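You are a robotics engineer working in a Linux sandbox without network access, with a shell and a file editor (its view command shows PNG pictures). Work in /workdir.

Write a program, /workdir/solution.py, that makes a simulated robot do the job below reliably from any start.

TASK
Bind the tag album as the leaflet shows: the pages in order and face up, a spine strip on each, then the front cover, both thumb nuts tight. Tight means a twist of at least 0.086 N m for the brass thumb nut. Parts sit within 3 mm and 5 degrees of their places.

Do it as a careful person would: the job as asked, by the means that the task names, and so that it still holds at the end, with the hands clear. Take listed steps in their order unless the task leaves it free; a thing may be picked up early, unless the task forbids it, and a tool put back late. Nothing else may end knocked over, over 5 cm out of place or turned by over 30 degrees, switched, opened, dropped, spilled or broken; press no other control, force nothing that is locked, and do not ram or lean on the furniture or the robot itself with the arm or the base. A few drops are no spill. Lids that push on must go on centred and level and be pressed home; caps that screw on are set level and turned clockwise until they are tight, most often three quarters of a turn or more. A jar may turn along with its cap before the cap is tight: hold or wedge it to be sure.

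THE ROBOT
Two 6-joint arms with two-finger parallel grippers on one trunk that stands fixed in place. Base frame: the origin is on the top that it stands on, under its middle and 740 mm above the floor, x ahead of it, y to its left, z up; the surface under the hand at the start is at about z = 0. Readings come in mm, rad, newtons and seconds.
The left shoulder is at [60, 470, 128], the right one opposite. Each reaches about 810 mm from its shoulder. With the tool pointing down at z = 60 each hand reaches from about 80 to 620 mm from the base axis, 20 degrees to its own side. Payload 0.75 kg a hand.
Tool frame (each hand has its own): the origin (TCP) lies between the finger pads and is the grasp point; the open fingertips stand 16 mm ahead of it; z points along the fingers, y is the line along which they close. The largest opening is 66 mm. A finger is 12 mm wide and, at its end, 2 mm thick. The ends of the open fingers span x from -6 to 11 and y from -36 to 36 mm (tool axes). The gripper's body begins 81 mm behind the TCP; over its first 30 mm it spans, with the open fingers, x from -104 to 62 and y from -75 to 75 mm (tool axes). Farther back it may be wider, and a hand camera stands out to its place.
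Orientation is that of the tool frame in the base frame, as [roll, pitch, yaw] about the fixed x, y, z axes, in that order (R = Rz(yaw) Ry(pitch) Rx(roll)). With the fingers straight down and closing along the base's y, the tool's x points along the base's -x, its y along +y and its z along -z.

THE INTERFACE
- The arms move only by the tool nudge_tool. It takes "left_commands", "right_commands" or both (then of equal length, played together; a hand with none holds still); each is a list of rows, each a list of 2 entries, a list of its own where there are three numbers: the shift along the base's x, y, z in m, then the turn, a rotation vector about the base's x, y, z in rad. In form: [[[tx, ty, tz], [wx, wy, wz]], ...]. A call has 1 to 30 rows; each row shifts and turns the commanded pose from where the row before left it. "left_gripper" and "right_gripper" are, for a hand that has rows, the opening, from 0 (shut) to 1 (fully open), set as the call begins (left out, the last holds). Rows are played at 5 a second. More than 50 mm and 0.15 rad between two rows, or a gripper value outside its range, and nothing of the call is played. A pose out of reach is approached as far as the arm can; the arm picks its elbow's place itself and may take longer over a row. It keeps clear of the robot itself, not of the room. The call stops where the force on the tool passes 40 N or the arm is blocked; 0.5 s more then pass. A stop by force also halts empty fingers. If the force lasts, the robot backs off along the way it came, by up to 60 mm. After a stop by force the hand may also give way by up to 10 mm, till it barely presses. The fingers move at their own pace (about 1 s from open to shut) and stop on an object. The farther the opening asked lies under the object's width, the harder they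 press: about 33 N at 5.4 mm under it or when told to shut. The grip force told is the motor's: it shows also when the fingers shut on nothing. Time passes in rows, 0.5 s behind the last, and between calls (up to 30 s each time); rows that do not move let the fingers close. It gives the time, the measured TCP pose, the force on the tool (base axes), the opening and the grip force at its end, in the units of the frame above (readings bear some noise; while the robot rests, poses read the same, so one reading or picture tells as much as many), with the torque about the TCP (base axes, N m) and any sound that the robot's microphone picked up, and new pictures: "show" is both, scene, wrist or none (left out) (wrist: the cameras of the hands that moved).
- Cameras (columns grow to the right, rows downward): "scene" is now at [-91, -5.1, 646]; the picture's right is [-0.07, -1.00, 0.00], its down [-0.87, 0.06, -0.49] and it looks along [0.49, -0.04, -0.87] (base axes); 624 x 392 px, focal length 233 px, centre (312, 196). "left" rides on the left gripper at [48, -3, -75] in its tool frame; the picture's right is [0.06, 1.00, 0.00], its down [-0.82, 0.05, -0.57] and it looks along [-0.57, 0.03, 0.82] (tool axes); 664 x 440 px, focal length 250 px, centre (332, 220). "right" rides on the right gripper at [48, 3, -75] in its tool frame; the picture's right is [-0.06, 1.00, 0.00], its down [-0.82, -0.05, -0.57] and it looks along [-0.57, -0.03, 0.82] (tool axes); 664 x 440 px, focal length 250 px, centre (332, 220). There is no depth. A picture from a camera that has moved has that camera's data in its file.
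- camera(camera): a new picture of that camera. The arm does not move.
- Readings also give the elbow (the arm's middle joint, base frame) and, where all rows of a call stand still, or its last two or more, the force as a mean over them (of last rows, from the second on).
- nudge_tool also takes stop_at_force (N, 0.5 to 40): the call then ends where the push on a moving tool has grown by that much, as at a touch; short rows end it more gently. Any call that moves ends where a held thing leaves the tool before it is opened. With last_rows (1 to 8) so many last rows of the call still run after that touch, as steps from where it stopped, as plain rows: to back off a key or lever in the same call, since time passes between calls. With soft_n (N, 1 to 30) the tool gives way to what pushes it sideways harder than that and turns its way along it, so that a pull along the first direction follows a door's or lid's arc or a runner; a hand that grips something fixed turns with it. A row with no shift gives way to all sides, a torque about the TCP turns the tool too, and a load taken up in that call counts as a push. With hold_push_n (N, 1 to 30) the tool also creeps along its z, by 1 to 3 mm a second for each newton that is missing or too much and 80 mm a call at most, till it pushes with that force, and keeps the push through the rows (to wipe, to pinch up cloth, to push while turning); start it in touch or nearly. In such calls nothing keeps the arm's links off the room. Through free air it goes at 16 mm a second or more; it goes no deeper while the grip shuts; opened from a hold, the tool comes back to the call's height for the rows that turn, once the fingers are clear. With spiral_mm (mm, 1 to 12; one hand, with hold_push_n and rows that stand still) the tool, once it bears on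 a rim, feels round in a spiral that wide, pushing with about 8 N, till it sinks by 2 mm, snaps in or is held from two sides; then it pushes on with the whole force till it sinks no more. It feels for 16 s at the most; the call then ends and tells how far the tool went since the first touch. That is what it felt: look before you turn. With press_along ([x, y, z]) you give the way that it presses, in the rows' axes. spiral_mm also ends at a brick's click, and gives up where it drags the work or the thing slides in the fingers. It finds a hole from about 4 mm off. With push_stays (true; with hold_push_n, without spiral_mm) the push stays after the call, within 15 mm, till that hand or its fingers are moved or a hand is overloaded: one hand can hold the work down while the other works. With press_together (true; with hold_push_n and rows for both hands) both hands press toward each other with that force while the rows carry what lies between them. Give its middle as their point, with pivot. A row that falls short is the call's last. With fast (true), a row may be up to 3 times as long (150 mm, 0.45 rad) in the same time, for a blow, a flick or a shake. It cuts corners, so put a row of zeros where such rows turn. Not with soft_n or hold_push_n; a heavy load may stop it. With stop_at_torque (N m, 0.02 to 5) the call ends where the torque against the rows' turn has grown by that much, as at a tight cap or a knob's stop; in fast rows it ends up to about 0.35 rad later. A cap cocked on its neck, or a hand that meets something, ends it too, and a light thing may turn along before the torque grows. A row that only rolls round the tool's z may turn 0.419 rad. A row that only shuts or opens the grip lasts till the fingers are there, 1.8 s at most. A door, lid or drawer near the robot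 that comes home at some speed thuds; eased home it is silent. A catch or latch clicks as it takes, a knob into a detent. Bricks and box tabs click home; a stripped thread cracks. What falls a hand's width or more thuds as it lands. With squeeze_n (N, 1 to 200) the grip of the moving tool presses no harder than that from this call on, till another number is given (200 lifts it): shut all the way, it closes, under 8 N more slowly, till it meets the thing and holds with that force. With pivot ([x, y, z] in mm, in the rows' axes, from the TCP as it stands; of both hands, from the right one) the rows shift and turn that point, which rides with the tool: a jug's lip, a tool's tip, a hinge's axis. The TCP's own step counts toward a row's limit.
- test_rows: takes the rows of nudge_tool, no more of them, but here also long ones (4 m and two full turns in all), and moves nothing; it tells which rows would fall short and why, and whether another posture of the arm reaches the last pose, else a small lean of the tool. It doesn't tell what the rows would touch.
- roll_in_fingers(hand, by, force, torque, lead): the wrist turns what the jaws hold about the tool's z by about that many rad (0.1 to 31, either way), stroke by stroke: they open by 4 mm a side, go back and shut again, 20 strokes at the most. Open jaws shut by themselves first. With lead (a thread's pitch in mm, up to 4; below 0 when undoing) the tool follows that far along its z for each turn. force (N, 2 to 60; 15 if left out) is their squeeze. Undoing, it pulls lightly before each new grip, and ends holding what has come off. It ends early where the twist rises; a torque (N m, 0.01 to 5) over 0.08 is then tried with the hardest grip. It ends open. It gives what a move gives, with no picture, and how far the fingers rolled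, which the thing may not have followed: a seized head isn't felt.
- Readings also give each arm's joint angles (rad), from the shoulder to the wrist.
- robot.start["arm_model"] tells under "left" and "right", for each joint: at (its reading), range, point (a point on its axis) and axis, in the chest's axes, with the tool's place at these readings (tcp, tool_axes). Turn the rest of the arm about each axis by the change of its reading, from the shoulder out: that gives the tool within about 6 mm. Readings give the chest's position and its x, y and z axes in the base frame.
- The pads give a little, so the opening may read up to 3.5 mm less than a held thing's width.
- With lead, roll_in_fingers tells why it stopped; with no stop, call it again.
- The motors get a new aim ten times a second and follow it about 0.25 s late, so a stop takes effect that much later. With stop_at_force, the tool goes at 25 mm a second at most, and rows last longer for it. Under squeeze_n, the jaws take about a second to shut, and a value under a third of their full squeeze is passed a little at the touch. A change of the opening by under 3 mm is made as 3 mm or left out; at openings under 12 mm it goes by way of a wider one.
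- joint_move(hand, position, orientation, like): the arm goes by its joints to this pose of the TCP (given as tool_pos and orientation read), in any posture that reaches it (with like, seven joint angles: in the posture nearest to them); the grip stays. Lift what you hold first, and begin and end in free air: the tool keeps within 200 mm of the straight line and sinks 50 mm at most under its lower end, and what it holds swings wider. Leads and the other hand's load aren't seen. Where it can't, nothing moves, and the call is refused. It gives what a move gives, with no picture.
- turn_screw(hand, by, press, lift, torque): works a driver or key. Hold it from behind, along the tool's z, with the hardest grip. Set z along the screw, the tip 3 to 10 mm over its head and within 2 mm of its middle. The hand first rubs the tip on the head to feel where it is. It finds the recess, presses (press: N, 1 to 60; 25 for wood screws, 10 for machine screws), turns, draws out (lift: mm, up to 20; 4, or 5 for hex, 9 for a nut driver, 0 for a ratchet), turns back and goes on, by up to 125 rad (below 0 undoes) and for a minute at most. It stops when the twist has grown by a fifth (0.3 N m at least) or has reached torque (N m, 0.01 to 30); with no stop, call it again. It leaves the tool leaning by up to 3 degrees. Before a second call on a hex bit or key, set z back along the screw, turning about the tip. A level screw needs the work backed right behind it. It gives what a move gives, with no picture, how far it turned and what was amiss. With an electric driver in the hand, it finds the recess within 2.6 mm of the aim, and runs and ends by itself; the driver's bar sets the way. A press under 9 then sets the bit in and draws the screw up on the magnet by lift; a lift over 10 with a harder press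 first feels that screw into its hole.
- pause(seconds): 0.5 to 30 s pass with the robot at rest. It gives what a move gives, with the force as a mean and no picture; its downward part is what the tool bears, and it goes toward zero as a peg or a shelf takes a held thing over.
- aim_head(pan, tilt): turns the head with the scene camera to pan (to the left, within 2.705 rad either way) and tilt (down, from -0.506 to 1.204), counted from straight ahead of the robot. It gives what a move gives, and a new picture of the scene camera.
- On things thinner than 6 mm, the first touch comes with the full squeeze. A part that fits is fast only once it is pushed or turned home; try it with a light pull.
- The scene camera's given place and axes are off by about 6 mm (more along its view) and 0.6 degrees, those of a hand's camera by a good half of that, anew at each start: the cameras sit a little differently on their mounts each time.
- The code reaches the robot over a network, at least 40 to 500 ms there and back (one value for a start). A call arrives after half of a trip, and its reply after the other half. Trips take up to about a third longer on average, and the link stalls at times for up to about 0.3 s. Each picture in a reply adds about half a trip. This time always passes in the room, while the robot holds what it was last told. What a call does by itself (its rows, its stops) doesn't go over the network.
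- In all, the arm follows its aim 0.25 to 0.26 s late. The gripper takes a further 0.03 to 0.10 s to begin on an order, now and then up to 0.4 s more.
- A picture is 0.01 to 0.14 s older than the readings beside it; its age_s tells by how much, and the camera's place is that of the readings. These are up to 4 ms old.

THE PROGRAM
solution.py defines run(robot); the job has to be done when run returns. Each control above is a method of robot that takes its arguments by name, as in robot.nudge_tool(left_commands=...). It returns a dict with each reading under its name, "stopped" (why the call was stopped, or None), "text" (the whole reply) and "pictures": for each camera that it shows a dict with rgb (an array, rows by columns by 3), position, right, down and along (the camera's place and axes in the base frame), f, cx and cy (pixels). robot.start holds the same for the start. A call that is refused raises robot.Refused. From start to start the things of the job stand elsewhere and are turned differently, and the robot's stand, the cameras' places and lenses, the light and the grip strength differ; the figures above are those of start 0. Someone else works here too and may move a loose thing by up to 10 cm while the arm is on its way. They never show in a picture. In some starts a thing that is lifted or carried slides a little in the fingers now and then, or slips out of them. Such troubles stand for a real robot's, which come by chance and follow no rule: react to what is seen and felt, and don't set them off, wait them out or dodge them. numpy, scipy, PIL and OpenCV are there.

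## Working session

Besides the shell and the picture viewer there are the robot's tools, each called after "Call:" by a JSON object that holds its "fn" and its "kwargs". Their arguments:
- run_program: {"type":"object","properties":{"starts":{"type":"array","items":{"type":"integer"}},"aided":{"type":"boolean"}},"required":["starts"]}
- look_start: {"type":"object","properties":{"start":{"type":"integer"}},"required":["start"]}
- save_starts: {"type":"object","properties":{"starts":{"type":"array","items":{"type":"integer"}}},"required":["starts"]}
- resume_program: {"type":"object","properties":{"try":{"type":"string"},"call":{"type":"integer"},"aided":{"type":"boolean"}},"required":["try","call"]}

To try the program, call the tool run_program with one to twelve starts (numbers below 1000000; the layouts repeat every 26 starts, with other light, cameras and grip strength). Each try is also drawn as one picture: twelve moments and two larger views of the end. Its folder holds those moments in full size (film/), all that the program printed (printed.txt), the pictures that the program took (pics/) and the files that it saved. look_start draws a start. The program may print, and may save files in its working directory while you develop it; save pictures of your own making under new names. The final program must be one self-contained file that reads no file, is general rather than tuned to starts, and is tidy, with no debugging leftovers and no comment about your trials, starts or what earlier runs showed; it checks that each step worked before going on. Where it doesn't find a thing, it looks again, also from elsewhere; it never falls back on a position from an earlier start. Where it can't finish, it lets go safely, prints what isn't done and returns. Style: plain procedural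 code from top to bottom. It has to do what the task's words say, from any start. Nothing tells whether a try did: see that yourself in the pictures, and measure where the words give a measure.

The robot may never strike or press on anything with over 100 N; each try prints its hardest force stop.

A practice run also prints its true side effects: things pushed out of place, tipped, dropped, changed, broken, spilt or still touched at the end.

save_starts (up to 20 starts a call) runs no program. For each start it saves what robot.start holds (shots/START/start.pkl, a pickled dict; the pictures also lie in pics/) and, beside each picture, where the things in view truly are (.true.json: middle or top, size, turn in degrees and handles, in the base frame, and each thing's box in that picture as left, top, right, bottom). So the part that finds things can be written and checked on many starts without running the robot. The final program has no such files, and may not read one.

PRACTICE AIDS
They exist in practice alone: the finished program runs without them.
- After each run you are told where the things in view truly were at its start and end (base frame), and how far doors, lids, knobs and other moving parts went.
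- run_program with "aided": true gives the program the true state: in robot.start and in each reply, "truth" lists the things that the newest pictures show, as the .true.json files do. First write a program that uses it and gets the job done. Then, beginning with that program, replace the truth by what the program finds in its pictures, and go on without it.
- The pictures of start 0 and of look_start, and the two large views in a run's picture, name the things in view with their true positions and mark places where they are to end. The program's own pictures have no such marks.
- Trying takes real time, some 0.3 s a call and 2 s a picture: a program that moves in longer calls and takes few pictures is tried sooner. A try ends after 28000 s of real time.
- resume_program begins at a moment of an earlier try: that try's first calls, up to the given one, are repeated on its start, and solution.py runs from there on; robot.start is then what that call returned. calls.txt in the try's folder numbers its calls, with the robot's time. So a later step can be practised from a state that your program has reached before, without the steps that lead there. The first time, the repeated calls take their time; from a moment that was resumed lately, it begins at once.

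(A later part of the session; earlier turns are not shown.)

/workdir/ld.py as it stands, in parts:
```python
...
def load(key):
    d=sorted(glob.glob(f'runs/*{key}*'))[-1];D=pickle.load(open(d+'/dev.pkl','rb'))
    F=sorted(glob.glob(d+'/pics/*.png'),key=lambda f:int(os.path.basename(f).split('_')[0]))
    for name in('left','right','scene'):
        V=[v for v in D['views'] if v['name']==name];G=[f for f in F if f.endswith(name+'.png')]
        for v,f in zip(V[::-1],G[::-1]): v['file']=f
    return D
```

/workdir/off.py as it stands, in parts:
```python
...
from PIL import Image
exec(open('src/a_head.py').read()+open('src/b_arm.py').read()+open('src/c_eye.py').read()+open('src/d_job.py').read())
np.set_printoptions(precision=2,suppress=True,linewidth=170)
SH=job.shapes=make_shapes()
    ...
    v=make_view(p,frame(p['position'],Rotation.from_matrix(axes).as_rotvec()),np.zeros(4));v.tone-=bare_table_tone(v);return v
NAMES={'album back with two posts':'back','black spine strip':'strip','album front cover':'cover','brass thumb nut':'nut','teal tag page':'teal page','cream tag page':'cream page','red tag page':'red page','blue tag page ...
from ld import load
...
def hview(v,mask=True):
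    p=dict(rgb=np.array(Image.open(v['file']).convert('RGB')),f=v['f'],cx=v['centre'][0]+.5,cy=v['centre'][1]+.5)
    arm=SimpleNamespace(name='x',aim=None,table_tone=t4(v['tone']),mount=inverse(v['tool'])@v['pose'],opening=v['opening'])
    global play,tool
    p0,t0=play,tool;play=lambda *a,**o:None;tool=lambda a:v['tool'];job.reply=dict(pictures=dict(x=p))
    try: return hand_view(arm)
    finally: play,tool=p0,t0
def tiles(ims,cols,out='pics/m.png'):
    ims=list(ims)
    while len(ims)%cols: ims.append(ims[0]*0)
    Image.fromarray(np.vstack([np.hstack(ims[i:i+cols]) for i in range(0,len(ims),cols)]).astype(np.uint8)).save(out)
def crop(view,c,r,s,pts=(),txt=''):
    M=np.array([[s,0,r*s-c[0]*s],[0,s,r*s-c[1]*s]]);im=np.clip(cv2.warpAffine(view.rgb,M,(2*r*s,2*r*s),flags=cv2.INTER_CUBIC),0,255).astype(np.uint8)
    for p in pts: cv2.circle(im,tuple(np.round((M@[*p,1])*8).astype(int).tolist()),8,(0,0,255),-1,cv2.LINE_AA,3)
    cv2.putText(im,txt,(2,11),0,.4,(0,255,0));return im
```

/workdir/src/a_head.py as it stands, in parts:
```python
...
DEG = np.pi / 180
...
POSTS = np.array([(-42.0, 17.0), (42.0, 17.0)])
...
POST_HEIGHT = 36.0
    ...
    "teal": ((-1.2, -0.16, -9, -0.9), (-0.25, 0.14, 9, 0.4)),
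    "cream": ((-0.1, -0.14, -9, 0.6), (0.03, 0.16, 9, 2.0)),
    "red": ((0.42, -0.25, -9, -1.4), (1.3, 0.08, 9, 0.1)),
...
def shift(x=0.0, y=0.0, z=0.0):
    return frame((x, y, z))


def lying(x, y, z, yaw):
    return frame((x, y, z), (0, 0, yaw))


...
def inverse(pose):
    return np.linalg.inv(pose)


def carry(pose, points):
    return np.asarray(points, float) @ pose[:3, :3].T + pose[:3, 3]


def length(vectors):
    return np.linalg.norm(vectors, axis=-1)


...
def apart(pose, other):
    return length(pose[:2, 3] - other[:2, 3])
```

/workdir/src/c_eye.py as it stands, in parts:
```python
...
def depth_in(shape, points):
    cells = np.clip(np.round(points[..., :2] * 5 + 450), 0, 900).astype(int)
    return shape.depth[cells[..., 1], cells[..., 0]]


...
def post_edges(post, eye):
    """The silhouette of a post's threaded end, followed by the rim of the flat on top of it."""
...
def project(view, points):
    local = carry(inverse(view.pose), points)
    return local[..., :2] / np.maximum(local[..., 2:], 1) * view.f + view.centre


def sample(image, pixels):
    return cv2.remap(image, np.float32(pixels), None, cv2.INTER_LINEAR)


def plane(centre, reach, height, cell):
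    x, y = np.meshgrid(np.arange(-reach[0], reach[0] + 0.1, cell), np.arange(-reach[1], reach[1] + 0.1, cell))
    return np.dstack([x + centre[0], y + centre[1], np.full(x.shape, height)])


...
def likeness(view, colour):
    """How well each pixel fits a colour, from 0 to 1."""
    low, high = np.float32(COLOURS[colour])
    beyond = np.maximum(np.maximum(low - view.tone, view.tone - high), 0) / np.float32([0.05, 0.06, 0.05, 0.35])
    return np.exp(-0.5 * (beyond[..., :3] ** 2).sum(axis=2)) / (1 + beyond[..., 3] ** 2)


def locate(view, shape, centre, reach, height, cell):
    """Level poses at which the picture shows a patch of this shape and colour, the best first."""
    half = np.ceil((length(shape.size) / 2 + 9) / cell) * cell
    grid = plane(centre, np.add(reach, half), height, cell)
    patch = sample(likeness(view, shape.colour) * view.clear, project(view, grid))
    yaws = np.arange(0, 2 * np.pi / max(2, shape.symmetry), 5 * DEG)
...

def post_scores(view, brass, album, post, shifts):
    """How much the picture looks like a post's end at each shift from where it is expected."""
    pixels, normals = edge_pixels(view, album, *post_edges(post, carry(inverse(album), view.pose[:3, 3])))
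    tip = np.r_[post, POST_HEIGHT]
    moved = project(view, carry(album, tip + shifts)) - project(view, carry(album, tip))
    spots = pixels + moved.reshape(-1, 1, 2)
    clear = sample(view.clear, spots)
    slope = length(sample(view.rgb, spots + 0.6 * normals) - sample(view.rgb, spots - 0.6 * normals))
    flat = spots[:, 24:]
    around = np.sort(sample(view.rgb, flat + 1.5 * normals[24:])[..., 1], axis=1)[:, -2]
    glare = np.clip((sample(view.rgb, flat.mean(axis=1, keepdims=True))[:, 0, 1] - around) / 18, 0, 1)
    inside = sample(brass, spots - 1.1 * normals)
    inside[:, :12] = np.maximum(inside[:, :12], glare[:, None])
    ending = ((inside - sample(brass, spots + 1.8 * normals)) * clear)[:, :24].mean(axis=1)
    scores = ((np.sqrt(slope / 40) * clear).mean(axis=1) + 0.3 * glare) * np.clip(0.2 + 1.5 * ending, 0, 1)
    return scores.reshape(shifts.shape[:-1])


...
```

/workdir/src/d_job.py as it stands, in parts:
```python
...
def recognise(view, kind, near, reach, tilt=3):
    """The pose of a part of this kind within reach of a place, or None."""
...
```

View /workdir/pics/m.png

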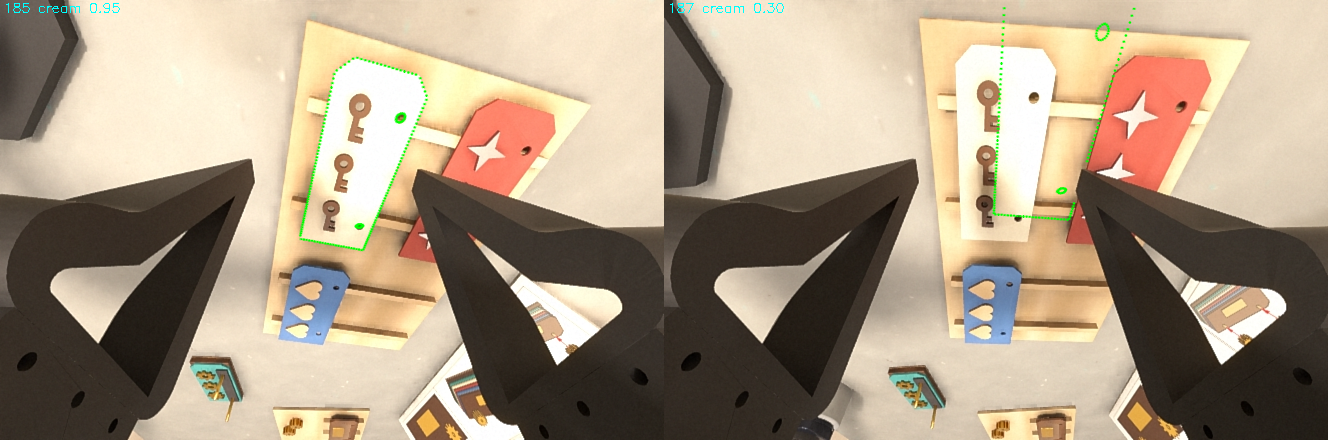

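```bash
cd /workdir && cat > /tmp/c1.py <<'E'
exec(open('off.py').read())
import glob
for d in sorted(glob.glob('runs/02[2-9]*')):
    try: D=load(os.path.basename(d))
    except Exception as e: continue
    k=0
    for v in D['views']:
        if v['name']=='scene' or 'file' not in v: continue
        F=[f for f in v['fits'] if f['colour']=='cream' and f['share']>0.75]
        if not F: continue
        f=max(F,key=lambda f:f['share']);w=hview(v)
        g=plane((0,0),(75,40),0,2);dep=depth_in(SH['cream page'],g);px=project(w,carry(f['pose'],g));c=sample(w.clear,px)>.99
        t=sample(w.tone,px);rgb=sample(w.rgb,px)
        i=(dep<-2)&c;o=(dep>4)&(dep<10)&c
        print(os.path.basename(d),v['n'],'z%.0f'%f['pose'][2,3],'table',v['tone'],'in',np.median(t[i],0),np.median(rgb[i],0),'out',np.median(t[o],0),np.median(rgb[o],0))
        k+=1
        if k>2: break
E
python3 /tmp/c1.py
```

```text
029_start0 327 z18 table [ 0.07 -0.1  -0.03  5.09] in [-0.07  0.03 -0.    0.48] [253.51 253.56 236.78] out [ 0.11 -0.17 -0.08  0.22] [237.53 195.23 144.36]
029_start0 343 z58 table [ 0.07 -0.1  -0.03  5.09] in [ 0.04 -0.08 -0.03  0.19] [213.48 188.58 157.88] out [-0.    0.   -0.   -0.03] [162.71 149.15 133.43]
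029_start0 355 z43 table [ 0.07 -0.1  -0.03  5.09] in [ 0.05 -0.09 -0.03  0.03] [181.83 159.41 130.75] out [-0.   -0.   -0.   -0.15] [143.16 132.71 119.12]
029_start1 185 z16 table [ 0.08 -0.12 -0.04  5.24] in [-0.08  0.08  0.03  0.33] [254.41 253.91 242.16] out [ 0.1  -0.17 -0.08  0.14] [252.75 210.12 153.15]
029_start1 221 z13 table [ 0.08 -0.12 -0.04  5.24] in [ 0.03 -0.05 -0.02  0.14] [233.53 209.67 175.19] out [ 0.12 -0.17 -0.06 -0.14] [193.56 155.41 112.11]
029_start1 225 z16 table [ 0.08 -0.12 -0.04  5.24] in [-0.07  0.02 -0.02  0.32] [254.23 253.1  227.68] out [ 0.11 -0.16 -0.07  0.02] [228.78 184.58 135.1 ]
029_start2 195 z18 table [ 0.08 -0.22 -0.14  4.96] in [ 0.02 -0.04 -0.02  0.37] [221.53 199.08 151.47] out [ 0.13 -0.18 -0.06  0.03] [174.59 139.93  90.56]
029_start2 197 z18 table [ 0.08 -0.22 -0.14  4.96] in [-0.08  0.01 -0.02  0.61] [254.58 254.09 205.91] out [ 0.09 -0.16 -0.08  0.43] [253.27 211.62 140.93]
029_start2 214 z58 table [ 0.08 -0.22 -0.14  4.96] in [ 0.05 -0.08 -0.03  0.12] [175.16 152.63 110.3 ] out [-0.01  0.01  0.    0.  ] [147.84 134.56 107.05]
029_start4 257 z18 table [ 0.1  -0.12 -0.03  5.15] in [-0.03 -0.03 -0.02  0.28] [237.12 220.44 187.07] out [ 0.1  -0.17 -0.09  0.12] [227.24 185.06 134.97]
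029_start4 310 z18 table [ 0.1  -0.12 -0.03  5.15] in [-0.02 -0.04 -0.03  0.29] [240.78 222.42 188.09] out [ 0.1  -0.17 -0.08  0.12] [228.06 185.06 134.86]
029_start4 415 z18 table [ 0.1  -0.12 -0.03  5.15] in [-0.02 -0.03 -0.03  0.33] [252.12 232.47 197.59] out [ 0.1  -0.17 -0.08  0.17] [241.57 195.83 143.61]
```

```bash
cd /workdir && ls runs/029_start1/ runs/029_start1/pics | head -20; ls runs | tr '\n' ' '; cat t1.py; grep -c . runs/029_start*/printed.txt; tail -30 runs/029_start1/printed.txt | cut -c1-250
```

```text
runs/029_start1/:
calls.txt
dev.pkl
dev.txt
film
film.png
pics
printed.txt
solution.py

runs/029_start1/pics:
000_left.json
000_left.png
000_right.json
000_right.png
000_scene.json
000_scene.png
001_scene.json
001_scene.png
012_left.json
002_start1 004_start0 005_start5 006_start5 007_start5 008_start3 009_start3 010_start3 011_start3 012_start3 013_start3 014_start3 015_start3 016_start3 017_start3 018_start3 019_start3 020_start3 021_start3 022_start3 023_start3 024_start3 025_start3 026_start3 027_start3 028_start3 029_start0 029_start1 029_start2 029_start4 exec(open('off.py').read())
import time
for s in range(26):
    st=pickle.load(open(f'shots/{s}/start.pkl','rb'));v=sview(st['pictures']['scene'])
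    T=json.load(open(f'shots/{s}/pics/000_scene.true.json'))['things'];out=[];t0=time.time()
    for k,sh in SH.items():
        tr=[t for t in T if NAMES.get(t['name'])==k]
        F=locate(v,sh,(310,0),(150,540),sh.top,3)
        r=''
        for f in F:
            d=[length(f[:2,3]-t['centre'][:2]) for t in tr] or [99]
            r+= str(int(min(d)/3)) if min(d)<25 else 'x'
        out.append(f'{k[:5]}({len(tr)}):{r:8s}')
    print(s,' '.join(out),round(time.time()-t0,1))
runs/029_start0/printed.txt:10
runs/029_start1/printed.txt:8
runs/029_start2/printed.txt:9
runs/029_start4/printed.txt:8
trying again: the cream page is not to be seen
trying again: the cream page is not to be seen
trying again: the cream page is not to be seen
trying again: the cream page is not to be seen
trying again: the cream page is not to be seen
trying again: the cream page is not to be seen
trying again: the cream page is not to be seen
Not done: binding the cream page (layer 3), binding the strip (layer 4), binding the red page (layer 5), binding the strip (layer 6), binding the blue page (layer 7), binding the strip (layer 8), binding the cover (layer 9), setting on the right nut,
```

```bash
cd /workdir && python3 - <<'E'
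s=open('src/c_eye.py').read()
s=s.replace('''    beyond = np.maximum(np.maximum(low - view.tone, view.tone - high), 0) / np.float32([0.05, 0.06, 0.05, 0.35])
    return np.exp(-0.5 * (beyond[..., :3] ** 2).sum(axis=2)) / (1 + beyond[..., 3] ** 2)
''','''    beyond = np.maximum(np.maximum(low - view.tone, view.tone - high), 0) / np.float32([0.05, 0.06, 0.05, 0.35])
    alike = np.exp(-0.5 * (beyond[..., :3] ** 2).sum(axis=2)) / (1 + beyond[..., 3] ** 2)
    if colour == "cream":  # it is much like the table, but brighter than what lies round it
        light = view.tone[..., 3] + view.tone[..., 1] / 2
        pale = view.clear * (light > -0.6)
        around = cv2.blur(light * pale, (151, 151)) / (cv2.blur(pale, (151, 151)) + 0.001)
        alike *= np.clip((light - around) / 0.15, 0, 1)
    return alike
''')
open('src/c_eye.py','w').write(s)
s=open('src/a_head.py').read()
s=s.replace('"cream": ((-0.1, -0.14, -9, 0.6), (0.03, 0.16, 9, 2.0)),','"cream": ((-0.15, -0.1, -9, 0.0), (0.05, 0.25, 9, 2.0)),')
open('src/a_head.py','w').write(s)
E
cat > /tmp/c2.py <<'E'
exec(open('off.py').read())
import time
kind=sys.argv[1];name=[k for k,v in NAMES.items() if v==kind][0]
for key,s in (('029_start0',0),('029_start1',1),('029_start2',2),('029_start4',4)):
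    D=load(key);T=[t for t in json.load(open(f'shots/{s}/pics/000_scene.true.json'))['things'] if t['name']==name][0]
    P=lying(*T['centre'][:2],17,T['yaw']*DEG);k=0
    for v in D['views']:
        if v['name']=='scene' or 'file' not in v or v['n']>420 or v['opening']<60: continue
        w=hview(v);px=project(w,carry(P,SH[kind].points));sh=(sample(w.clear,px[None])>.99).mean()
        if sh<.5 or length(v['pose'][:3,3]-P[:3,3])>260: continue
        t0=time.time();F=locate(w,SH[kind],P[:2,3]+(30,20),(130,130),17,2);r=recognise(w,kind,P@shift(20,20),130)
        print(key,v['n'],'shown %.2f'%sh,[int(apart(f,P)) for f in F],None if r is None else (int(apart(r,P)),round(r[2,3])),'%.1f'%(time.time()-t0));k+=1
        if k>9: break
E
python3 /tmp/c2.py 'cream page'; python3 t1.py
```

```text
029_start0 327 shown 1.00 [4, 130, 132] (3, 18) 0.4
029_start0 335 shown 0.85 [10, 131, 69] (3, 17) 0.4
029_start1 185 shown 1.00 [5, 132, 69] (5, 16) 0.4
029_start1 187 shown 1.00 [5, 134, 88] (5, 17) 0.4
029_start1 189 shown 0.64 [90, 48, 111, 94, 56] (167, 21) 0.6
029_start1 215 shown 0.62 [30, 130] (29, 14) 0.4
029_start1 218 shown 1.00 [8, 110, 188] (7, 17) 0.4
029_start1 221 shown 0.72 [6, 117, 89, 123, 162] (170, 18) 0.4
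029_start1 223 shown 1.00 [5, 136, 92] (5, 17) 0.4
029_start1 225 shown 0.92 [5, 126, 124] (5, 16) 0.4
029_start1 227 shown 1.00 [4, 136, 90] (5, 17) 0.4
029_start1 229 shown 0.59 [38, 146] None 0.6
029_start2 167 shown 1.00 [6, 131, 113] (4, 18) 0.4
029_start2 193 shown 0.65 [28, 112, 110] (33, 17) 0.4
029_start2 195 shown 0.92 [4, 136, 128, 98] (4, 18) 0.4
029_start2 197 shown 1.00 [4, 130] (5, 18) 0.4
029_start2 206 shown 0.86 [4] (4, 17) 0.4
029_start2 316 shown 0.58 [137, 24, 52, 110, 85] None 1.3
029_start4 221 shown 1.00 [5, 130, 132, 95] (4, 18) 0.4
029_start4 251 shown 0.54 [75, 100, 55, 148, 85] None 1.2
029_start4 257 shown 0.89 [5, 96, 123, 79, 123, 136] (4, 18) 0.4
029_start4 259 shown 1.00 [5, 129, 131, 93] (4, 18) 0.4
029_start4 274 shown 1.00 [5, 128, 132, 93] (4, 18) 0.4
029_start4 304 shown 0.55 [71, 95, 41, 148, 85] None 1.3
029_start4 310 shown 0.90 [5, 100, 122, 78, 121] (4, 18) 0.4
029_start4 312 shown 1.00 [5, 129, 133, 94] (4, 18) 0.4
029_start4 326 shown 1.00 [5, 127, 132, 93] (4, 18) 0.4
029_start4 356 shown 0.53 [62, 102, 148, 78, 89] None 1.3
0 teal (1):3        cream(1):3xxxxx   red p(1):4        blue (1):2        cover(1):x0x      strip(4):11xxxx   back(1):1xx      nut(2):00xxxx   0.9
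1 teal (1):3        cream(1):4xxxxx   red p(1):4        blue (1):x4x      cover(1):x3       strip(4):2222xx   back(1):3x       nut(2):34xxxx   0.9
2 teal (1):2        cream(1):2xxxxx   red p(1):1        blue (1):2xx      cover(1):x2       strip(4):3222xx   back(1):1x       nut(2):22xxxx   0.9
3 teal (1):4        cream(1):2xxxxx   red p(1):4        blue (1):3x       cover(1):x4       strip(4):4456xx   back(1):4x       nut(2):44xxxx   0.9
4 teal (1):1        cream(1):x0xxxx   red p(1):1        blue (1):2        cover(1):x4       strip(4):4335xx   back(1):3x       nut(2):34xxxx   0.9
5 teal (1):4        cream(1):3xxxxx   red p(1):5        blue (1):3xx      cover(1):x3       strip(4):3334xx   back(1):3x       nut(2):33xxxx   0.9
6 teal (1):2        cream(1):2xxxxx   red p(1):3        blue (1):2xx      cover(1):x0       strip(4):130x5x   back(1):2x       nut(2):11xxxx   0.9
7 teal (1):3        cream(1):3xxxxx   red p(1):4        blue (1):3xx      cover(1):x3       strip(4):2323xx   back(1):2x       nut(2):22xx     0.9
8 teal (1):1        cream(1):1xxxxx   red p(1):2        blue (1):1xx      cover(1):x2       strip(4):2222xx   back(1):2x       nut(2):22xxxx   0.9
9 teal (1):1        cream(1):0xxxxx   red p(1):1        blue (1):1xxx     cover(1):x1       strip(4):3233xx   back(1):1x       nut(2):21xx     0.9
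10 teal (1):0        cream(1):0xxxxx   red p(1):0        blue (1):1xx      cover(1):x0       strip(4):1111xx   back(1):1x       nut(2):11xxxx   0.9
11 teal (1):1        cream(1):0xxxxx   red p(1):0        blue (1):0xx      cover(1):x0x      strip(4):2211xx   back(1):1xx      nut(2):21xxxx   0.9
12 teal (1):3        cream(1):3xxxxx   red p(1):3        blue (1):3xx      cover(1):x2       strip(4):2223xx   back(1):3x       nut(2):22xxxx   0.9
13 teal (1):4        cream(1):4xxxxx   red p(1):4        blue (1):3xx      cover(1):x5       strip(4):4545xx   back(1):4x       nut(2):45xxx    0.9
14 teal (1):3        cream(1):x3xxxx   red p(1):3        blue (1):3x       cover(1):x3       strip(4):3433xx   back(1):2x       nut(2):22xxxx   0.9
15 teal (1):1        cream(1):1xxxxx   red p(1):2        blue (1):1xx      cover(1):x1       strip(4):0110xx   back(1):1x       nut(2):11xxxx   0.9
16 teal (1):3        cream(1):x3xxxx   red p(1):3        blue (1):2x       cover(1):x5       strip(4):4565xx   back(1):3x       nut(2):34xxxx   0.9
17 teal (1):5        cream(1):5xxxxx   red p(1):5        blue (1):5xx      cover(1):x5       strip(4):545xxx   back(1):4x       nut(2):44xxxx   0.9
18 teal (1):2        cream(1):2xxxxx   red p(1):2        blue (1):3xx      cover(1):x1       strip(4):3333xx   back(1):3x       nut(2):43xxxx   0.9
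19 teal (1):2        cream(1):3xxxxx   red p(1):2        blue (1):2xx      cover(1):x4       strip(4):323xxx   back(1):2x       nut(2):22xxxx   0.9
20 teal (1):2        cream(1):4xxxxx   red p(1):2        blue (1):2xx      cover(1):x0       strip(4):0112xx   back(1):1x       nut(2):11xxxx   0.9
21 teal (1):4        cream(1):2xxxxx   red p(1):7        blue (1):3x       cover(1):x5x      strip(4):5666xx   back(1):4xx      nut(2):55xxxx   0.9
22 teal (1):2        cream(1):2xxxxx   red p(1):2        blue (1):1xx      cover(1):x3       strip(4):1211xx   back(1):2x       nut(2):11xxxx   0.9
23 teal (1):3        cream(1):3xxxxx   red p(1):4        blue (1):3xx      cover(1):x3       strip(4):3333xx   back(1):2x       nut(2):22xxxx   0.9
24 teal (1):2        cream(1):4xxxxx   red p(1):3        blue (1):2xx      cover(1):x1       strip(4):1111xx   back(1):1x       nut(2):11xxxx   0.9
25 teal (1):1        cream(1):2xxxxx   red p(1):1        blue (1):1xx      cover(1):x4       strip(4):3545xx   back(1):1x       nut(2):33xx     0.9
```

```bash
cd /workdir && python3 - <<'E'
s=open('src/c_eye.py').read()
s=s.replace('''def post_scores(''','''def colour_share(view, shape, pose):
    """How well the top face of a plate in this pose has the colour that it should."""
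    grid = plane((0, 0), shape.size / 2, 0, 2)
    pixels = project(view, carry(pose, grid))
    face = sample(view.clear, pixels) * (depth_in(shape, grid) < -2)
    return (sample(likeness(view, shape.colour), pixels) * face).sum() / (face.sum() + 1)


def post_scores(''')
open('src/c_eye.py','w').write(s)
E
cat > /tmp/c3.py <<'E'
exec(open('off.py').read())
K={'teal':'teal page','cream':'cream page','red':'red page','blue':'blue page','brown':'cover','black':'strip'}
res={}
for key in ('029_start0','029_start1','029_start2','029_start4','024_start3','023_start3'):
    D=load(key)
    for v in D['views']:
        if v['name']=='scene' or 'file' not in v: continue
        w=None
        for c,k in K.items():
            F=[f for f in v['fits'] if f['colour']==c and f['share']>0.68 and v['n']>14]
            if not F: continue
            f=max(F,key=lambda f:f['share']);w=w or hview(v)
            r=[colour_share(w,SH[kk] if k!='strip' else SimpleNamespace(**{**vars(SH['strip']),'colour':cc}),f['pose']) for cc,kk in K.items()]
            res.setdefault(c,[]).append((r[list(K).index(c)],key[-1],v['n'],np.round(r,2),round(f['pose'][2,3])))
for c,R in res.items():
    R.sort(key=lambda r:r[0]);print(c,len(R),'median',R[len(R)//2][0],'max other',np.max([r[3] for r in R[2:]],0))
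    for r in R[:7]: print('   ',r[1:])
E
python3 /tmp/c3.py
```

```text
brown 112 median 0.68394154 max other [0.   0.21 0.13 0.01 0.97 0.08]
    ('4', 30, array([0.  , 0.  , 0.  , 0.  , 0.46, 0.07], dtype=float32), 10)
    ('0', 895, array([0.  , 0.21, 0.01, 0.  , 0.49, 0.05], dtype=float32), 36)
    ('2', 1089, array([0.  , 0.15, 0.01, 0.01, 0.51, 0.03], dtype=float32), 37)
    ('0', 955, array([0.  , 0.21, 0.01, 0.  , 0.52, 0.05], dtype=float32), 36)
    ('2', 1166, array([0.  , 0.15, 0.01, 0.01, 0.52, 0.04], dtype=float32), 37)
    ('4', 62, array([0.  , 0.  , 0.  , 0.  , 0.52, 0.03], dtype=float32), 11)
    ('2', 1208, array([0.  , 0.19, 0.01, 0.01, 0.52, 0.03], dtype=float32), 37)
teal 35 median 0.75594234 max other [0.78 0.16 0.   0.01 0.   0.03]
    ('0', 259, array([0.73, 0.  , 0.  , 0.  , 0.  , 0.  ], dtype=float32), 59)
    ('0', 197, array([0.73, 0.  , 0.  , 0.  , 0.  , 0.  ], dtype=float32), 59)
    ('1', 133, array([0.74, 0.  , 0.  , 0.  , 0.  , 0.  ], dtype=float32), 12)
    ('2', 115, array([0.74, 0.  , 0.  , 0.  , 0.  , 0.  ], dtype=float32), 12)
    ('2', 124, array([0.74, 0.  , 0.  , 0.  , 0.  , 0.  ], dtype=float32), 12)
    ('1', 113, array([0.74, 0.  , 0.  , 0.  , 0.  , 0.  ], dtype=float32), 12)
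    ('0', 275, array([0.74, 0.16, 0.  , 0.01, 0.  , 0.03], dtype=float32), 11)
black 50 median 0.8955075 max other [0.   0.01 0.   0.   0.23 0.98]
    ('0', 544, array([0.  , 0.  , 0.  , 0.  , 0.03, 0.49], dtype=float32), 17)
    ('4', 207, array([0.  , 0.  , 0.  , 0.  , 0.22, 0.5 ], dtype=float32), 15)
    ('4', 197, array([0.  , 0.  , 0.  , 0.  , 0.23, 0.57], dtype=float32), 14)
    ('2', 394, array([0.  , 0.  , 0.  , 0.  , 0.05, 0.6 ], dtype=float32), 26)
    ('2', 162, array([0.  , 0.  , 0.  , 0.  , 0.03, 0.61], dtype=float32), 15)
    ('4', 217, array([0.  , 0.  , 0.  , 0.  , 0.23, 0.63], dtype=float32), 14)
    ('0', 497, array([0.  , 0.  , 0.  , 0.  , 0.06, 0.64], dtype=float32), 27)
cream 50 median 0.7645643 max other [0.51 0.84 0.01 0.03 0.14 0.29]
    ('1', 238, array([0.49, 0.13, 0.  , 0.01, 0.01, 0.03], dtype=float32), 8)
    ('1', 359, array([0.5 , 0.14, 0.  , 0.01, 0.01, 0.04], dtype=float32), 9)
    ('1', 421, array([0.51, 0.14, 0.  , 0.01, 0.01, 0.03], dtype=float32), 9)
    ('1', 453, array([0.  , 0.19, 0.  , 0.  , 0.03, 0.29], dtype=float32), 17)
    ('1', 561, array([0.  , 0.2 , 0.  , 0.  , 0.03, 0.27], dtype=float32), 18)
    ('2', 224, array([0.  , 0.36, 0.  , 0.  , 0.1 , 0.06], dtype=float32), 40)
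    ('0', 355, array([0.  , 0.41, 0.01, 0.  , 0.12, 0.07], dtype=float32), 43)
red 9 median 0.88925976 max other [0.   0.08 0.9  0.   0.03 0.01]
    ('2', 351, array([0.  , 0.03, 0.88, 0.  , 0.04, 0.01], dtype=float32), 24)
    ('2', 316, array([0.  , 0.09, 0.88, 0.  , 0.01, 0.  ], dtype=float32), 18)
    ('0', 446, array([0.  , 0.03, 0.88, 0.  , 0.03, 0.01], dtype=float32), 24)
    ('0', 457, array([0.  , 0.03, 0.89, 0.  , 0.03, 0.01], dtype=float32), 24)
    ('0', 438, array([0.  , 0.02, 0.89, 0.  , 0.03, 0.01], dtype=float32), 40)
    ('2', 342, array([0.  , 0.03, 0.89, 0.  , 0.03, 0.01], dtype=float32), 44)
    ('0', 423, array([0.  , 0.02, 0.89, 0.  , 0.03, 0.01], dtype=float32), 57)
blue 17 median 0.7340221 max other [0.01 0.06 0.   0.75 0.01 0.06]
    ('2', 428, array([0.  , 0.02, 0.  , 0.72, 0.01, 0.06], dtype=float32), 37)
    ('2', 460, array([0.  , 0.02, 0.  , 0.73, 0.01, 0.04], dtype=float32), 30)
    ('2', 475, array([0.  , 0.02, 0.  , 0.73, 0.01, 0.05], dtype=float32), 30)
    ('0', 532, array([0.  , 0.01, 0.  , 0.73, 0.01, 0.04], dtype=float32), 43)
    ('2', 485, array([0.  , 0.02, 0.  , 0.73, 0.01, 0.05], dtype=float32), 30)
    ('2', 450, array([0.  , 0.02, 0.  , 0.73, 0.01, 0.05], dtype=float32), 30)
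    ('2', 494, array([0.  , 0.02, 0.  , 0.73, 0.01, 0.06], dtype=float32), 30)
```

```bash
cd /workdir && for s in 0 2; do echo "#### $s"; grep -v "measure\|offsets\|nut\|truth\|grip" runs/029_start$s/dev.txt | awk '/== bind/{p=1} /== set_nut/{p=0} p' | grep -v "descend True" | cut -c1-140 | head -150 | grep -n "" | sed -n 1,125p | cut -d: -f2-; done
```

```text
#### 0
[75] == bind [teal page 0]
[78] survey teal page [(368, 66)]
[88]    opening 53.1
[95]   fit teal 0.91 [-0.16  0.03 -0.02] [ 0.38 -0.04 -0.01]
[95]   posts [1.36 1.33] [ 0.05 -0.34  0.9 ] 0.32
[106]   fit teal 0.91 [ 0.15  0.02 -0.07] [-0.17 -0.    0.01]
[114]   posts [1.43 1.48] [-1.67  0.49 -3.9 ] -0.04
[114]   fit teal 0.94 [-0.03 -0.03  3.16] [ 0.22 -0.37 -0.07]
[114]   fit teal 0.94 [-0.03 -0.03 -3.81] [ 0.23 -0.36 -0.07]
[114]   fit teal 0.94 [ -0.03  -0.02 -10.8 ] [ 0.13 -0.33 -0.07]
[121]   descend False z 23.3 [-0.17  0.5  -4.12] [-0.03  0.1  -0.16] F [-1.4, 0.8, 3.8]
[124]   posts [1.58 1.22] [ 1.3   0.34 -3.  ] -0.39
[124]   fit teal 0.93 [-0.84 -0.3   2.71] [ 0.31 -0.36  0.24]
[124]   fit teal 0.93 [-0.84 -0.3  -4.27] [ 0.31 -0.35  0.24]
[124]   fit teal 0.84 [-0.81 -0.76 -9.08] [ 7.5  -0.17  0.23]
[131]   descend False z 23.3 [-1.33  0.25 -4.19] [-0.02  0.39  0.14] F [-0.9, 2.2, 2.5]
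[134]   posts [1.33 1.35] [-0.72 -0.04 -3.3 ] 0.13
[134]   fit teal 0.92 [-0.18 -0.16  3.02] [ 0.43 -0.24  0.09]
[134]   fit teal 0.91 [-0.18 -0.14 -3.97] [ 0.27 -0.2   0.08]
[134]   fit teal 0.83 [-0.08 -0.67 -8.51] [8.16 0.26 0.01]
[141]   descend False z 23.3 [ 0.1   1.25 -4.13] [ 0.38  0.17 -0.03] F [-0.8, 0.1, 5.1]
[142] CHECK ('teal page', 0) False (159.9 2.4 9.0 | 0.00 0.00 -89.43)
[146] == regain_album []
[149]   posts [0.99 1.34] [-0.21 -0.26 -3.  ] 0.20
[151]   posts [1.49 1.27] [ 1.32  0.61 -3.3 ] -0.24
[151]   fit teal 0.93 [-1.07 -0.35  3.05] [ 0.69 -0.31  0.14]
[151]   fit teal 0.93 [-1.07 -0.35 -3.93] [ 0.66 -0.29  0.14]
[151]   fit teal 0.88 [-1.02 -0.74 -9.43] [ 6.28 -0.03  0.12]
[158]   descend False z 23.3 [ -0.25  -1.52 -15.55] [-1.47 -0.48  0.44] F [-1.4, 1.6, -2.8]
[161]   posts [1.26 1.41] [-0.27  0.21 -3.6 ] -0.28
[161]   fit teal 0.94 [-0.31 -0.22  3.66] [ 0.11 -0.29  0.3 ]
[161]   fit teal 0.93 [-0.3  -0.22 -3.32] [ 0.14 -0.27  0.3 ]
[161]   fit teal 0.85 [-0.21 -0.81 -7.54] [8.87 0.04 0.25]
[168]   descend False z 23.3 [-1.34  1.01 -4.02] [0.18 0.05 0.52] F [-0.5, 0.5, 5.5]
[171]   posts [1.34 1.39] [ 1.5   0.33 -3.9 ] 0.00
[171]   fit teal 0.94 [-0.45 -0.32  3.49] [ 0.27 -0.29  0.25]
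[171]   fit teal 0.94 [-0.45 -0.32 -3.47] [ 0.26 -0.26  0.25]
[171]   fit teal 0.83 [-0.42 -0.82 -8.13] [ 7.88 -0.13  0.22]
[178]   descend False z 23.3 [-0.65  1.22 -4.03] [0.69 0.06 0.45] F [-0.4, -0.5, 3.8]
[179] CHECK ('teal page', 0) False (160.8 0.0 9.0 | 0.00 0.00 -89.75)
[179] == bind [teal page 0]
[190]    opening 53.6
[197]   fit teal 0.84 [-0.35  0.   -0.31] [ 0.22 -0.57  0.03]
[197] bind TROUBLE the posts are not where they were
[206] == regain_album []
[210]   posts [1.5  1.19] [ 0.76  1.72 -2.7 ] -0.56
[213]   posts [1.56 1.24] [-0.08  0.38 -3.3 ] -0.00
[213]   fit teal 0.93 [-1.03 -0.31  3.23] [ 0.69 -0.3   0.03]
[213]   fit teal 0.93 [-1.03 -0.31 -3.74] [ 0.7  -0.28  0.03]
[213]   fit teal 0.85 [-0.93 -0.82 -8.55] [ 8.02  0.09 -0.02]
[220]   descend False z 23.3 [ -0.39  -1.21 -13.81] [-1.4  -0.29  0.41] F [0.3, 1.2, -2.3]
[223]   posts [1.33 1.17] [ 0.52  0.26 -2.4 ] -0.09
[223]   fit teal 0.94 [-0.37 -0.11  2.3 ] [ 0.11 -0.35  0.15]
[223]   fit teal 0.94 [-0.38 -0.11 -4.68] [ 0.13 -0.34  0.15]
[223]   fit teal 0.90 [ -0.35  -0.26 -11.33] [ 2.21 -0.24  0.17]
[230]   descend False z 23.3 [ 0.2  -3.59 -4.19] [-0.9  -0.03  0.14] F [-0.5, 2.7, 0.4]
[233]   posts [1.67 1.29] [ 0.05 -0.05 -3.3 ] -0.04
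[233]   fit teal 0.93 [-1.02 -0.23  2.95] [ 0.46 -0.25  0.09]
[233]   fit teal 0.93 [-1.02 -0.23 -4.03] [ 0.47 -0.23  0.09]
[233]   fit teal 0.84 [-0.92 -0.73 -8.8 ] [7.83 0.19 0.05]
[240]   descend False z 23.3 [-0.85  0.82 -4.07] [0.2  0.45 0.53] F [-0.9, 0.3, 2.8]
[241] CHECK ('teal page', 0) False (163.1 -1.2 9.0 | 0.00 0.00 -90.43)
[241] == bind [teal page 0]
[252]    opening 53.6
[259]   fit teal 0.85 [-0.2   0.01 -0.1 ] [ 0.11 -0.47  0.3 ]
[259] bind TROUBLE the posts are not where they were
[268] == regain_album []
[272]   posts [1.68 1.61] [ 1.2  -0.71  0.3 ] 0.26
[275]   posts [1.61 1.66] [-0.13  0.   -0.3 ] -0.15
[275]   fit teal 0.91 [-0.64 -0.22 -0.37] [ 0.42  0.09 -0.18]
[275]   fit teal 0.92 [-0.64 -0.21 -7.36] [ 0.35  0.07 -0.18]
[275]   fit teal 0.82 [ -0.62  -0.74 -11.74] [ 8.26  0.14 -0.17]
[275] CHECK ('teal page', 0) True (162.4 -2.3 9.0 | 0.00 0.00 -90.32)
[275] == bind [strip 1]
[278] survey strip [(326, -456), (284, -456), (122, -402), (149, -468), (368, -447), (134, -540)]
[290]    opening 15.1
[300]   fit black 0.89 [ 1.05  0.06 -0.49] [-0.5   0.24 -0.08]
[300]   posts [1.38 1.61] [-0.01  0.16  0.  ] 0.12
[314]   fit black 0.87 [-0.06 -0.04  0.12] [-0.43 -0.19  0.02]
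[317]   descend False z 29.2 [  1.33   5.12 -17.59] [ 1.1  -0.87 -0.08] F [-1.8, -4.8, -0.3]
[321]   posts [1.63 1.71] [ 5.34 -1.19 -0.3 ] -0.47
[321]   fit black 0.85 [ 0.17 -0.18 -0.04] [ 1.75 -0.89  0.38]
[321]   fit black 0.81 [ 0.13 -0.28 -5.41] [0.96 1.18 0.49]
[321]   fit black 0.78 [ 0.48 -0.74 -7.35] [7.75 2.52 0.26]
[321] CHECK ('strip', 1) True (161.4 -7.6 9.0 | 0.00 0.00 -90.67)
[321] == bind [cream page 2]
[324] survey cream page [(311, 234), (167, 513), (158, 369), (392, 534)]
[336]    opening 53.2
[343]   fit cream 0.90 [ 0.48  0.03 -1.08] [ 0.44 -0.01  0.21]
[343]   posts [1.46 0.99] [ 0.04 -0.5   0.3 ] 0.31
[355]   fit cream 0.93 [-0.22 -0.04  0.02] [-0.05 -0.14  0.01]
[361]   posts [1.25 1.31] [ 0.48  0.53 -1.2 ] -0.13
[361]   fit cream 0.94 [-0.75  0.16  1.08] [ 0.05 -0.07 -0.03]
[361]   fit cream 0.94 [-0.75  0.16 -5.9 ] [ 0.06 -0.06 -0.03]
[361]   fit cream 0.83 [ -0.68  -0.38 -10.69] [ 7.78  0.14 -0.05]
[361] CHECK ('cream page', 2) True (161.4 -8.1 9.0 | 0.00 0.00 -90.49)
[361] == bind [strip 3]
[377]    opening 15.2
[384]   fit black 0.90 [ 0.82  0.02 -0.83] [-0.5   0.38 -0.03]
[384]   posts [1.36 1.47] [ 0.1  -0.19  0.  ] 0.09
[394]   fit black 0.89 [0.37 0.01 0.29] [-0.29  0.09 -0.03]
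[401]   posts [1.73 1.83] [-0.46  0.27 -0.3 ] -0.26
[401]   fit black 0.91 [ 0.46 -0.36 -0.85] [ 2.55  0.41 -0.23]
[401]   fit black 0.84 [ 0.58 -0.8  -4.  ] [ 8.37 -0.03 -0.25]
[401]   fit black 0.63 [ 0.35 -0.65 -9.38] [ 5.57  3.24 -0.35]
[401] CHECK ('strip', 3) True (161.5 -7.7 9.0 | 0.00 0.00 -90.67)
[401] == bind [red page 4]
[403] survey red page [(392, 222)]
[415]    opening 53.2
[423]   fit red 0.92 [ 0.38  0.01 -0.35] [0.36 0.02 0.64]
[423]   posts [1.42 1.21] [-0.14  0.09 -3.3 ] -0.46
[438]   fit red 0.94 [-0.07  0.02 -0.06] [-0.27 -0.06 -0.  ]
[446]   posts [1.46 1.31] [ 1.71  0.82 -2.1 ] -0.04
[446]   fit red 0.92 [-1.47 -0.06  5.19] [-0.03 -0.14 -0.13]
[446]   fit red 0.92 [-1.48 -0.06 -1.78] [ 0.01 -0.12 -0.13]
[446]   fit red 0.84 [-1.48 -0.48 -7.33] [ 5.76 -0.15 -0.13]
[454]   descend False z 35.3 [ 0.01 -0.78 -3.72] [-0.3  -0.5  -0.16] F [-2.0, 7.2, 0.4]
[457]   posts [1.47 1.12] [-1.38 -0.41  0.  ] 0.22
[457]   fit red 0.94 [-0.72  0.24 -0.37] [ 0.37  0.01 -0.24]
[457]   fit red 0.94 [-0.72  0.24 -7.35] [ 0.4   0.02 -0.23]
[457]   fit red 0.79 [-0.61 -0.72 -9.18] [13.63 -0.04 -0.26]
[457] CHECK ('red page', 4) True (162.0 -7.9 9.0 | 0.00 0.00 -90.94)
[457] == bind [strip 5]
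[472]    opening 15.2
[479]   fit black 0.93 [ 0.54  0.05 -0.44] [ 0.4   0.16 -0.07]
#### 2
[71] == bind [teal page 0]
[74] survey teal page [(395, 204)]
[84]    opening 53.2
[91]   fit teal 0.91 [-0.09  0.06 -0.03] [ 0.46 -0.01 -0.14]
[91]   posts [1.46 1.01] [-1.38  0.    0.6 ] 0.24
[106]   fit teal 0.93 [-0.17 -0.05 -0.1 ] [ 0.06 -0.21  0.05]
[115]   posts [1.37 1.21] [-0.81 -0.26 -3.6 ] -0.35
[115]   fit teal 0.91 [-0.22  0.81  2.74] [ 0.55 -0.09  0.2 ]
[115]   fit teal 0.91 [-0.23  0.81 -4.24] [ 0.6  -0.09  0.2 ]
[115]   fit teal 0.84 [-0.16  0.13 -7.71] [10.49  0.34  0.11]
[121]   descend False z 23.3 [-0.03 -0.21 -5.23] [ 0.06  0.18 -0.07] F [-0.7, 1.7, 3.0]
[124]   posts [0.9  1.25] [-1.96  0.76 -0.9 ] -0.45
[124]   fit teal 0.91 [1.77 0.22 1.27] [1.12 0.14 0.61]
[124]   fit teal 0.91 [ 1.76  0.22 -5.7 ] [1.18 0.15 0.61]
[124]   fit teal 0.82 [  1.76  -0.11 -11.11] [6.31 0.48 0.57]
[124] CHECK ('teal page', 0) True (156.2 6.9 9.0 | 0.00 0.00 -90.53)
[124] == bind [strip 1]
[126] survey strip [(290, -348), (332, -348), (158, -462), (128, -396), (400, -348), (374, -348)]
[137]    opening 15.1
[143]   fit black 0.93 [ 0.41  0.05 -0.78] [0.15 0.3  0.02]
[143]   posts [1.49 1.52] [ 3.88 -0.64  0.6 ] 0.53
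[154]   fit black 0.93 [-0.4  -0.   -0.15] [-0.37 -0.23  0.  ]
[162]   posts [1.48 1.54] [-0.21  0.41 -0.3 ] -0.07
[162]   fit black 0.93 [ 0.51 -0.44 -0.76] [1.16 0.87 0.24]
[162]   fit black 0.92 [ 0.57 -0.53 -7.23] [2.5  0.41 0.22]
[162]   fit black 0.79 [ 0.68 -1.25 -6.9 ] [11.53  1.46  0.11]
[162] CHECK ('strip', 1) True (156.0 3.2 9.0 | 0.00 0.00 -90.08)
[162] == bind [cream page 2]
[165] survey cream page [(302, 363), (182, 513), (227, 0)]
[207]    opening 53.2
[214]   fit cream 0.91 [-0.04  0.01 -0.76] [ 0.75 -0.06  0.1 ]
[214]   posts [1.43 1.2 ] [-1.06  0.68 -3.6 ] -0.38
[224]   fit cream 0.87 [-0.08 -0.01 -0.01] [-0.29 -0.06  0.03]
[233]   posts [0.87 1.32] [-0.92  1.17 -2.1 ] -0.71
[233]   fit cream 0.92 [1.39 0.16 6.53] [0.4  0.12 0.59]
[233]   fit cream 0.92 [ 1.39  0.16 -0.44] [0.42 0.14 0.59]
[233]   fit cream 0.92 [ 1.39  0.16 -7.42] [0.43 0.15 0.59]
[240]   descend False z 29.3 [-1.76 -0.47 -4.93] [ 0.16 -0.09 -0.16] F [-1.1, 3.0, 3.4]
[243]   posts [0.89 1.47] [ 0.93 -0.45 -2.4 ] 0.65
[243]   fit cream 0.92 [0.05 0.69 3.14] [ 0.43  0.12 -0.06]
[243]   fit cream 0.92 [ 0.05  0.69 -3.83] [ 0.44  0.14 -0.06]
[243]   fit cream 0.92 [  0.05   0.69 -10.79] [ 0.49  0.16 -0.06]
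[249]   descend False z 29.3 [ 0.37  0.12 -4.94] [ 0.03 -0.12  0.03] F [-0.7, 4.5, 2.5]
[252]   posts [0.96 1.24] [ 0.21 -0.3  -3.  ] -0.22
[252]   fit cream 0.92 [-0.25  0.69  3.95] [0.32 0.22 0.06]
[252]   fit cream 0.92 [-0.25  0.69 -3.02] [0.35 0.24 0.06]
[252]   fit cream 0.92 [-0.25  0.67 -9.94] [0.62 0.28 0.06]
[258]   descend False z 29.3 [-1.55  0.44 -4.93] [0.13 0.09 0.21] F [-0.1, 1.3, 4.1]
[259] CHECK ('cream page', 2) False (157.1 4.1 9.0 | 0.00 0.00 -90.73)
[263] == regain_album []
[266]   posts [1.15 0.83] [ 0.37 -0.11 -1.2 ] -0.22
[268]   posts [1.11 0.86] [ 0.17  0.08 -0.9 ] 0.30
[268]   fit cream 0.93 [-0.66  0.72  1.53] [0.46 0.09 0.07]
[268]   fit cream 0.93 [-0.66  0.72 -5.46] [0.48 0.1  0.06]
[268]   fit cream 0.84 [ -0.7    0.47 -11.34] [ 4.5  -0.01  0.05]
[268] CHECK ('cream page', 2) True (157.0 3.6 9.0 | 0.00 0.00 -90.65)
[268] == bind [strip 3]
[284]    opening 15.1
[292]   fit black 0.88 [ 0.1   0.05 -0.74] [0.08 0.4  0.22]
[292]   posts [1.52 1.29] [ 1.25 -0.16  0.3 ] -0.09
[304]   fit black 0.83 [-0.26  0.04  0.22] [-1.21 -0.25 -0.09]
[311]   posts [1.55 1.58] [0.26 0.26 0.  ] -0.32
[311]   fit black 0.93 [-0.36 -0.4  -1.92] [-1.78  1.26  0.32]
[311]   fit black 0.91 [-0.32 -0.57 -8.4 ] [4.64 1.01 0.22]
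[311]   fit black 0.67 [ -0.02  -0.87 -10.12] [6.17 4.96 0.05]
[311] CHECK ('strip', 3) True (157.1 2.0 9.0 | 0.00 0.00 -91.05)
[311] == bind [red page 4]
[314] survey red page [(389, 366)]
[325]    opening 53.2
[333]   fit red 0.91 [-0.05  0.05  0.1 ] [ 0.76 -0.04  0.1 ]
[333]   posts [1.47 1.13] [-1.15 -0.12  0.9 ] 0.41
[342]   fit red 0.93 [-0.01 -0.03 -0.1 ] [-0.14 -0.06 -0.  ]
[351]   posts [1.49 0.84] [-0.15  0.22 -0.6 ] -0.04
[351]   fit red 0.92 [ 0.65  0.17 -0.31] [ 0.82 -0.12  0.18]
[351]   fit red 0.92 [ 0.65  0.17 -7.28] [ 0.84 -0.1   0.17]
[351]   fit red 0.78 [  0.6   -0.56 -10.93] [10.87  0.25  0.11]
[351] CHECK ('red page', 4) True (157.2 3.3 9.0 | 0.00 0.00 -90.68)
[351] == bind [strip 5]
[366]    opening 15.1
[373]   fit black 0.87 [ 0.16  0.05 -0.2 ] [-0.04  0.13 -0.08]
[373]   posts [1.37 1.51] [ 1.65 -0.41  0.6 ] -0.32
[387]   fit black 0.87 [-0.42 -0.   -0.24] [-0.91  0.04  0.07]
[394]   posts [1.62 1.56] [ 0.23  0.22 -0.3 ] 0.22
[394]   fit black 0.89 [ 0.38 -0.48 -0.89] [ 0.28  0.71 -0.11]
[394]   fit black 0.84 [ 0.48 -0.8  -5.44] [ 4.76  2.05 -0.12]
[394]   fit black 0.84 [ 0.58 -1.06 -9.88] [ 7.66  2.9  -0.21]
[394] CHECK ('strip', 5) True (157.0 1.5 9.0 | 0.00 0.00 -90.78)
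[394] == bind [blue page 6]
[397] survey blue page [(311, 201), (362, -540), (290, -519)]
[409]    opening 53.2
[416]   fit blue 0.91 [-0.18  0.04  0.04] [ 0.59 -0.08  0.09]
[416]   posts [1.6  1.06] [-1.09  0.7  -2.7 ] -0.48
[428]   fit blue 0.90 [ 0.14 -0.07 -3.72] [0.25 3.94 0.01]
[435]   descend False z 40.3 [ 1.04 -2.12 -1.94] [-0.58  0.   -1.08] F [-1.1, -0.6, -2.3]
[440]   posts [1.53 1.22] [-1.47 -0.64 -1.5 ] 0.39
[440]   fit blue 0.90 [-1.08 -0.21  4.21] [ 0.31 -0.16  0.65]
[440]   fit blue 0.90 [-1.09 -0.21 -2.77] [ 0.32 -0.15  0.64]
[440]   fit blue 0.76 [-1.   -0.85 -6.44] [9.74 0.17 0.61]
[447]   descend False z 41.3 [ 0.31  0.21 -4.73] [-0.08 -0.11  0.03] F [-1.0, -0.4, 2.6]
[450]   posts [1.34 1.26] [-0.48 -0.22 -2.7 ] 0.04
[450]   fit blue 0.92 [-0.24 -0.07  2.8 ] [ 0.85 -0.13  0.6 ]
[450]   fit blue 0.91 [-0.25 -0.07 -4.17] [ 0.89 -0.11  0.6 ]
[450]   fit blue 0.83 [ -0.27  -0.18 -10.78] [ 2.47 -0.15  0.6 ]
[457]   descend False z 41.3 [-0.49  0.3  -4.7 ] [ 0.28 -0.05  0.  ] F [-1.5, 2.9, 3.1]
[460]   posts [1.25 1.2 ] [ 1.26  0.75 -2.1 ] -0.17
[460]   fit blue 0.89 [-0.73 -0.21  2.28] [ 0.29 -0.14  0.61]
[460]   fit blue 0.90 [-0.73 -0.21 -4.69] [ 0.32 -0.11  0.61]
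[460]   fit blue 0.75 [-0.68 -1.04 -7.88] [11.36  0.07  0.56]
[466]   descend False z 41.3 [ 0.97 -3.1  -4.77] [-0.56 -0.55 -0.27] F [-0.7, 1.5, 0.0]
[467] CHECK ('blue page', 6) False (157.6 3.2 9.0 | 0.00 0.00 -91.00)
[471] == regain_album []
[473]   posts [1.38 1.24] [-0.42 -0.04 -3.3 ] -0.21
[475]   posts [1.55 1.17] [ 0.58  0.15 -2.7 ] 0.32
[475]   fit blue 0.92 [-0.94 -0.3   3.  ] [ 0.3  -0.06  0.42]
[475]   fit blue 0.92 [-0.95 -0.3  -3.99] [ 0.32 -0.05  0.42]
[475]   fit blue 0.87 [ -0.91  -0.4  -10.86] [ 1.48 -0.11  0.46]
[482]   descend False z 41.3 [-0.77  1.14 -4.5 ] [0.36 0.1  0.17] F [-1.0, 3.5, 4.3]
[485]   posts [1.33 1.19] [-0.38 -0.08 -2.1 ] 0.19
[485]   fit blue 0.91 [-0.04 -0.18  2.33] [ 0.5  -0.15  0.16]
[485]   fit blue 0.91 [-0.04 -0.18 -4.64] [ 0.5  -0.13  0.16]
[485]   fit blue 0.80 [ -0.16  -0.39 -11.06] [ 3.36 -0.28  0.15]
[491]   descend False z 41.3 [ 0.62 -4.71 -5.38] [-1.09 -0.23  0.26] F [-0.9, 5.3, -1.3]
[494]   posts [1.34 1.11] [ 0.1   0.12 -2.7 ] -0.39
[494]   fit blue 0.91 [-0.65 -0.36  2.88] [ 0.17 -0.09  0.52]
[494]   fit blue 0.92 [-0.66 -0.36 -4.1 ] [ 0.17 -0.08  0.52]
```

```bash
cd /workdir && cat > /tmp/p1.py <<'E'
exec(open('off.py').read())
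ims=[]
for key,ns in (('029_start0',(114,275,423,343)),('029_start2',(115,214,416,333))):
    D=load(key)
    for v in D['views']:
        if v['n'] not in ns or v['name']=='scene': continue
        w=hview(v);f=[f for f in v['fits'] if f['colour']=='posts'][-1]
        for p in POSTS:
            c=project(w,carry(f['guess'],np.r_[p,POST_HEIGHT-3]))
            px=project(w,carry(f['pose'],post_edges(p,carry(inverse(f['pose']),w.pose[:3,3]))[0]))
            ims+= [crop(w,c,16,5,(),f"{key[-1]} {v['n']}"),crop(w,c,16,5,px,'%.1f'%(f['pose'][2,3]-9))]
tiles(ims,8)
E
python3 /tmp/p1.py
```

```text
(no output)
```

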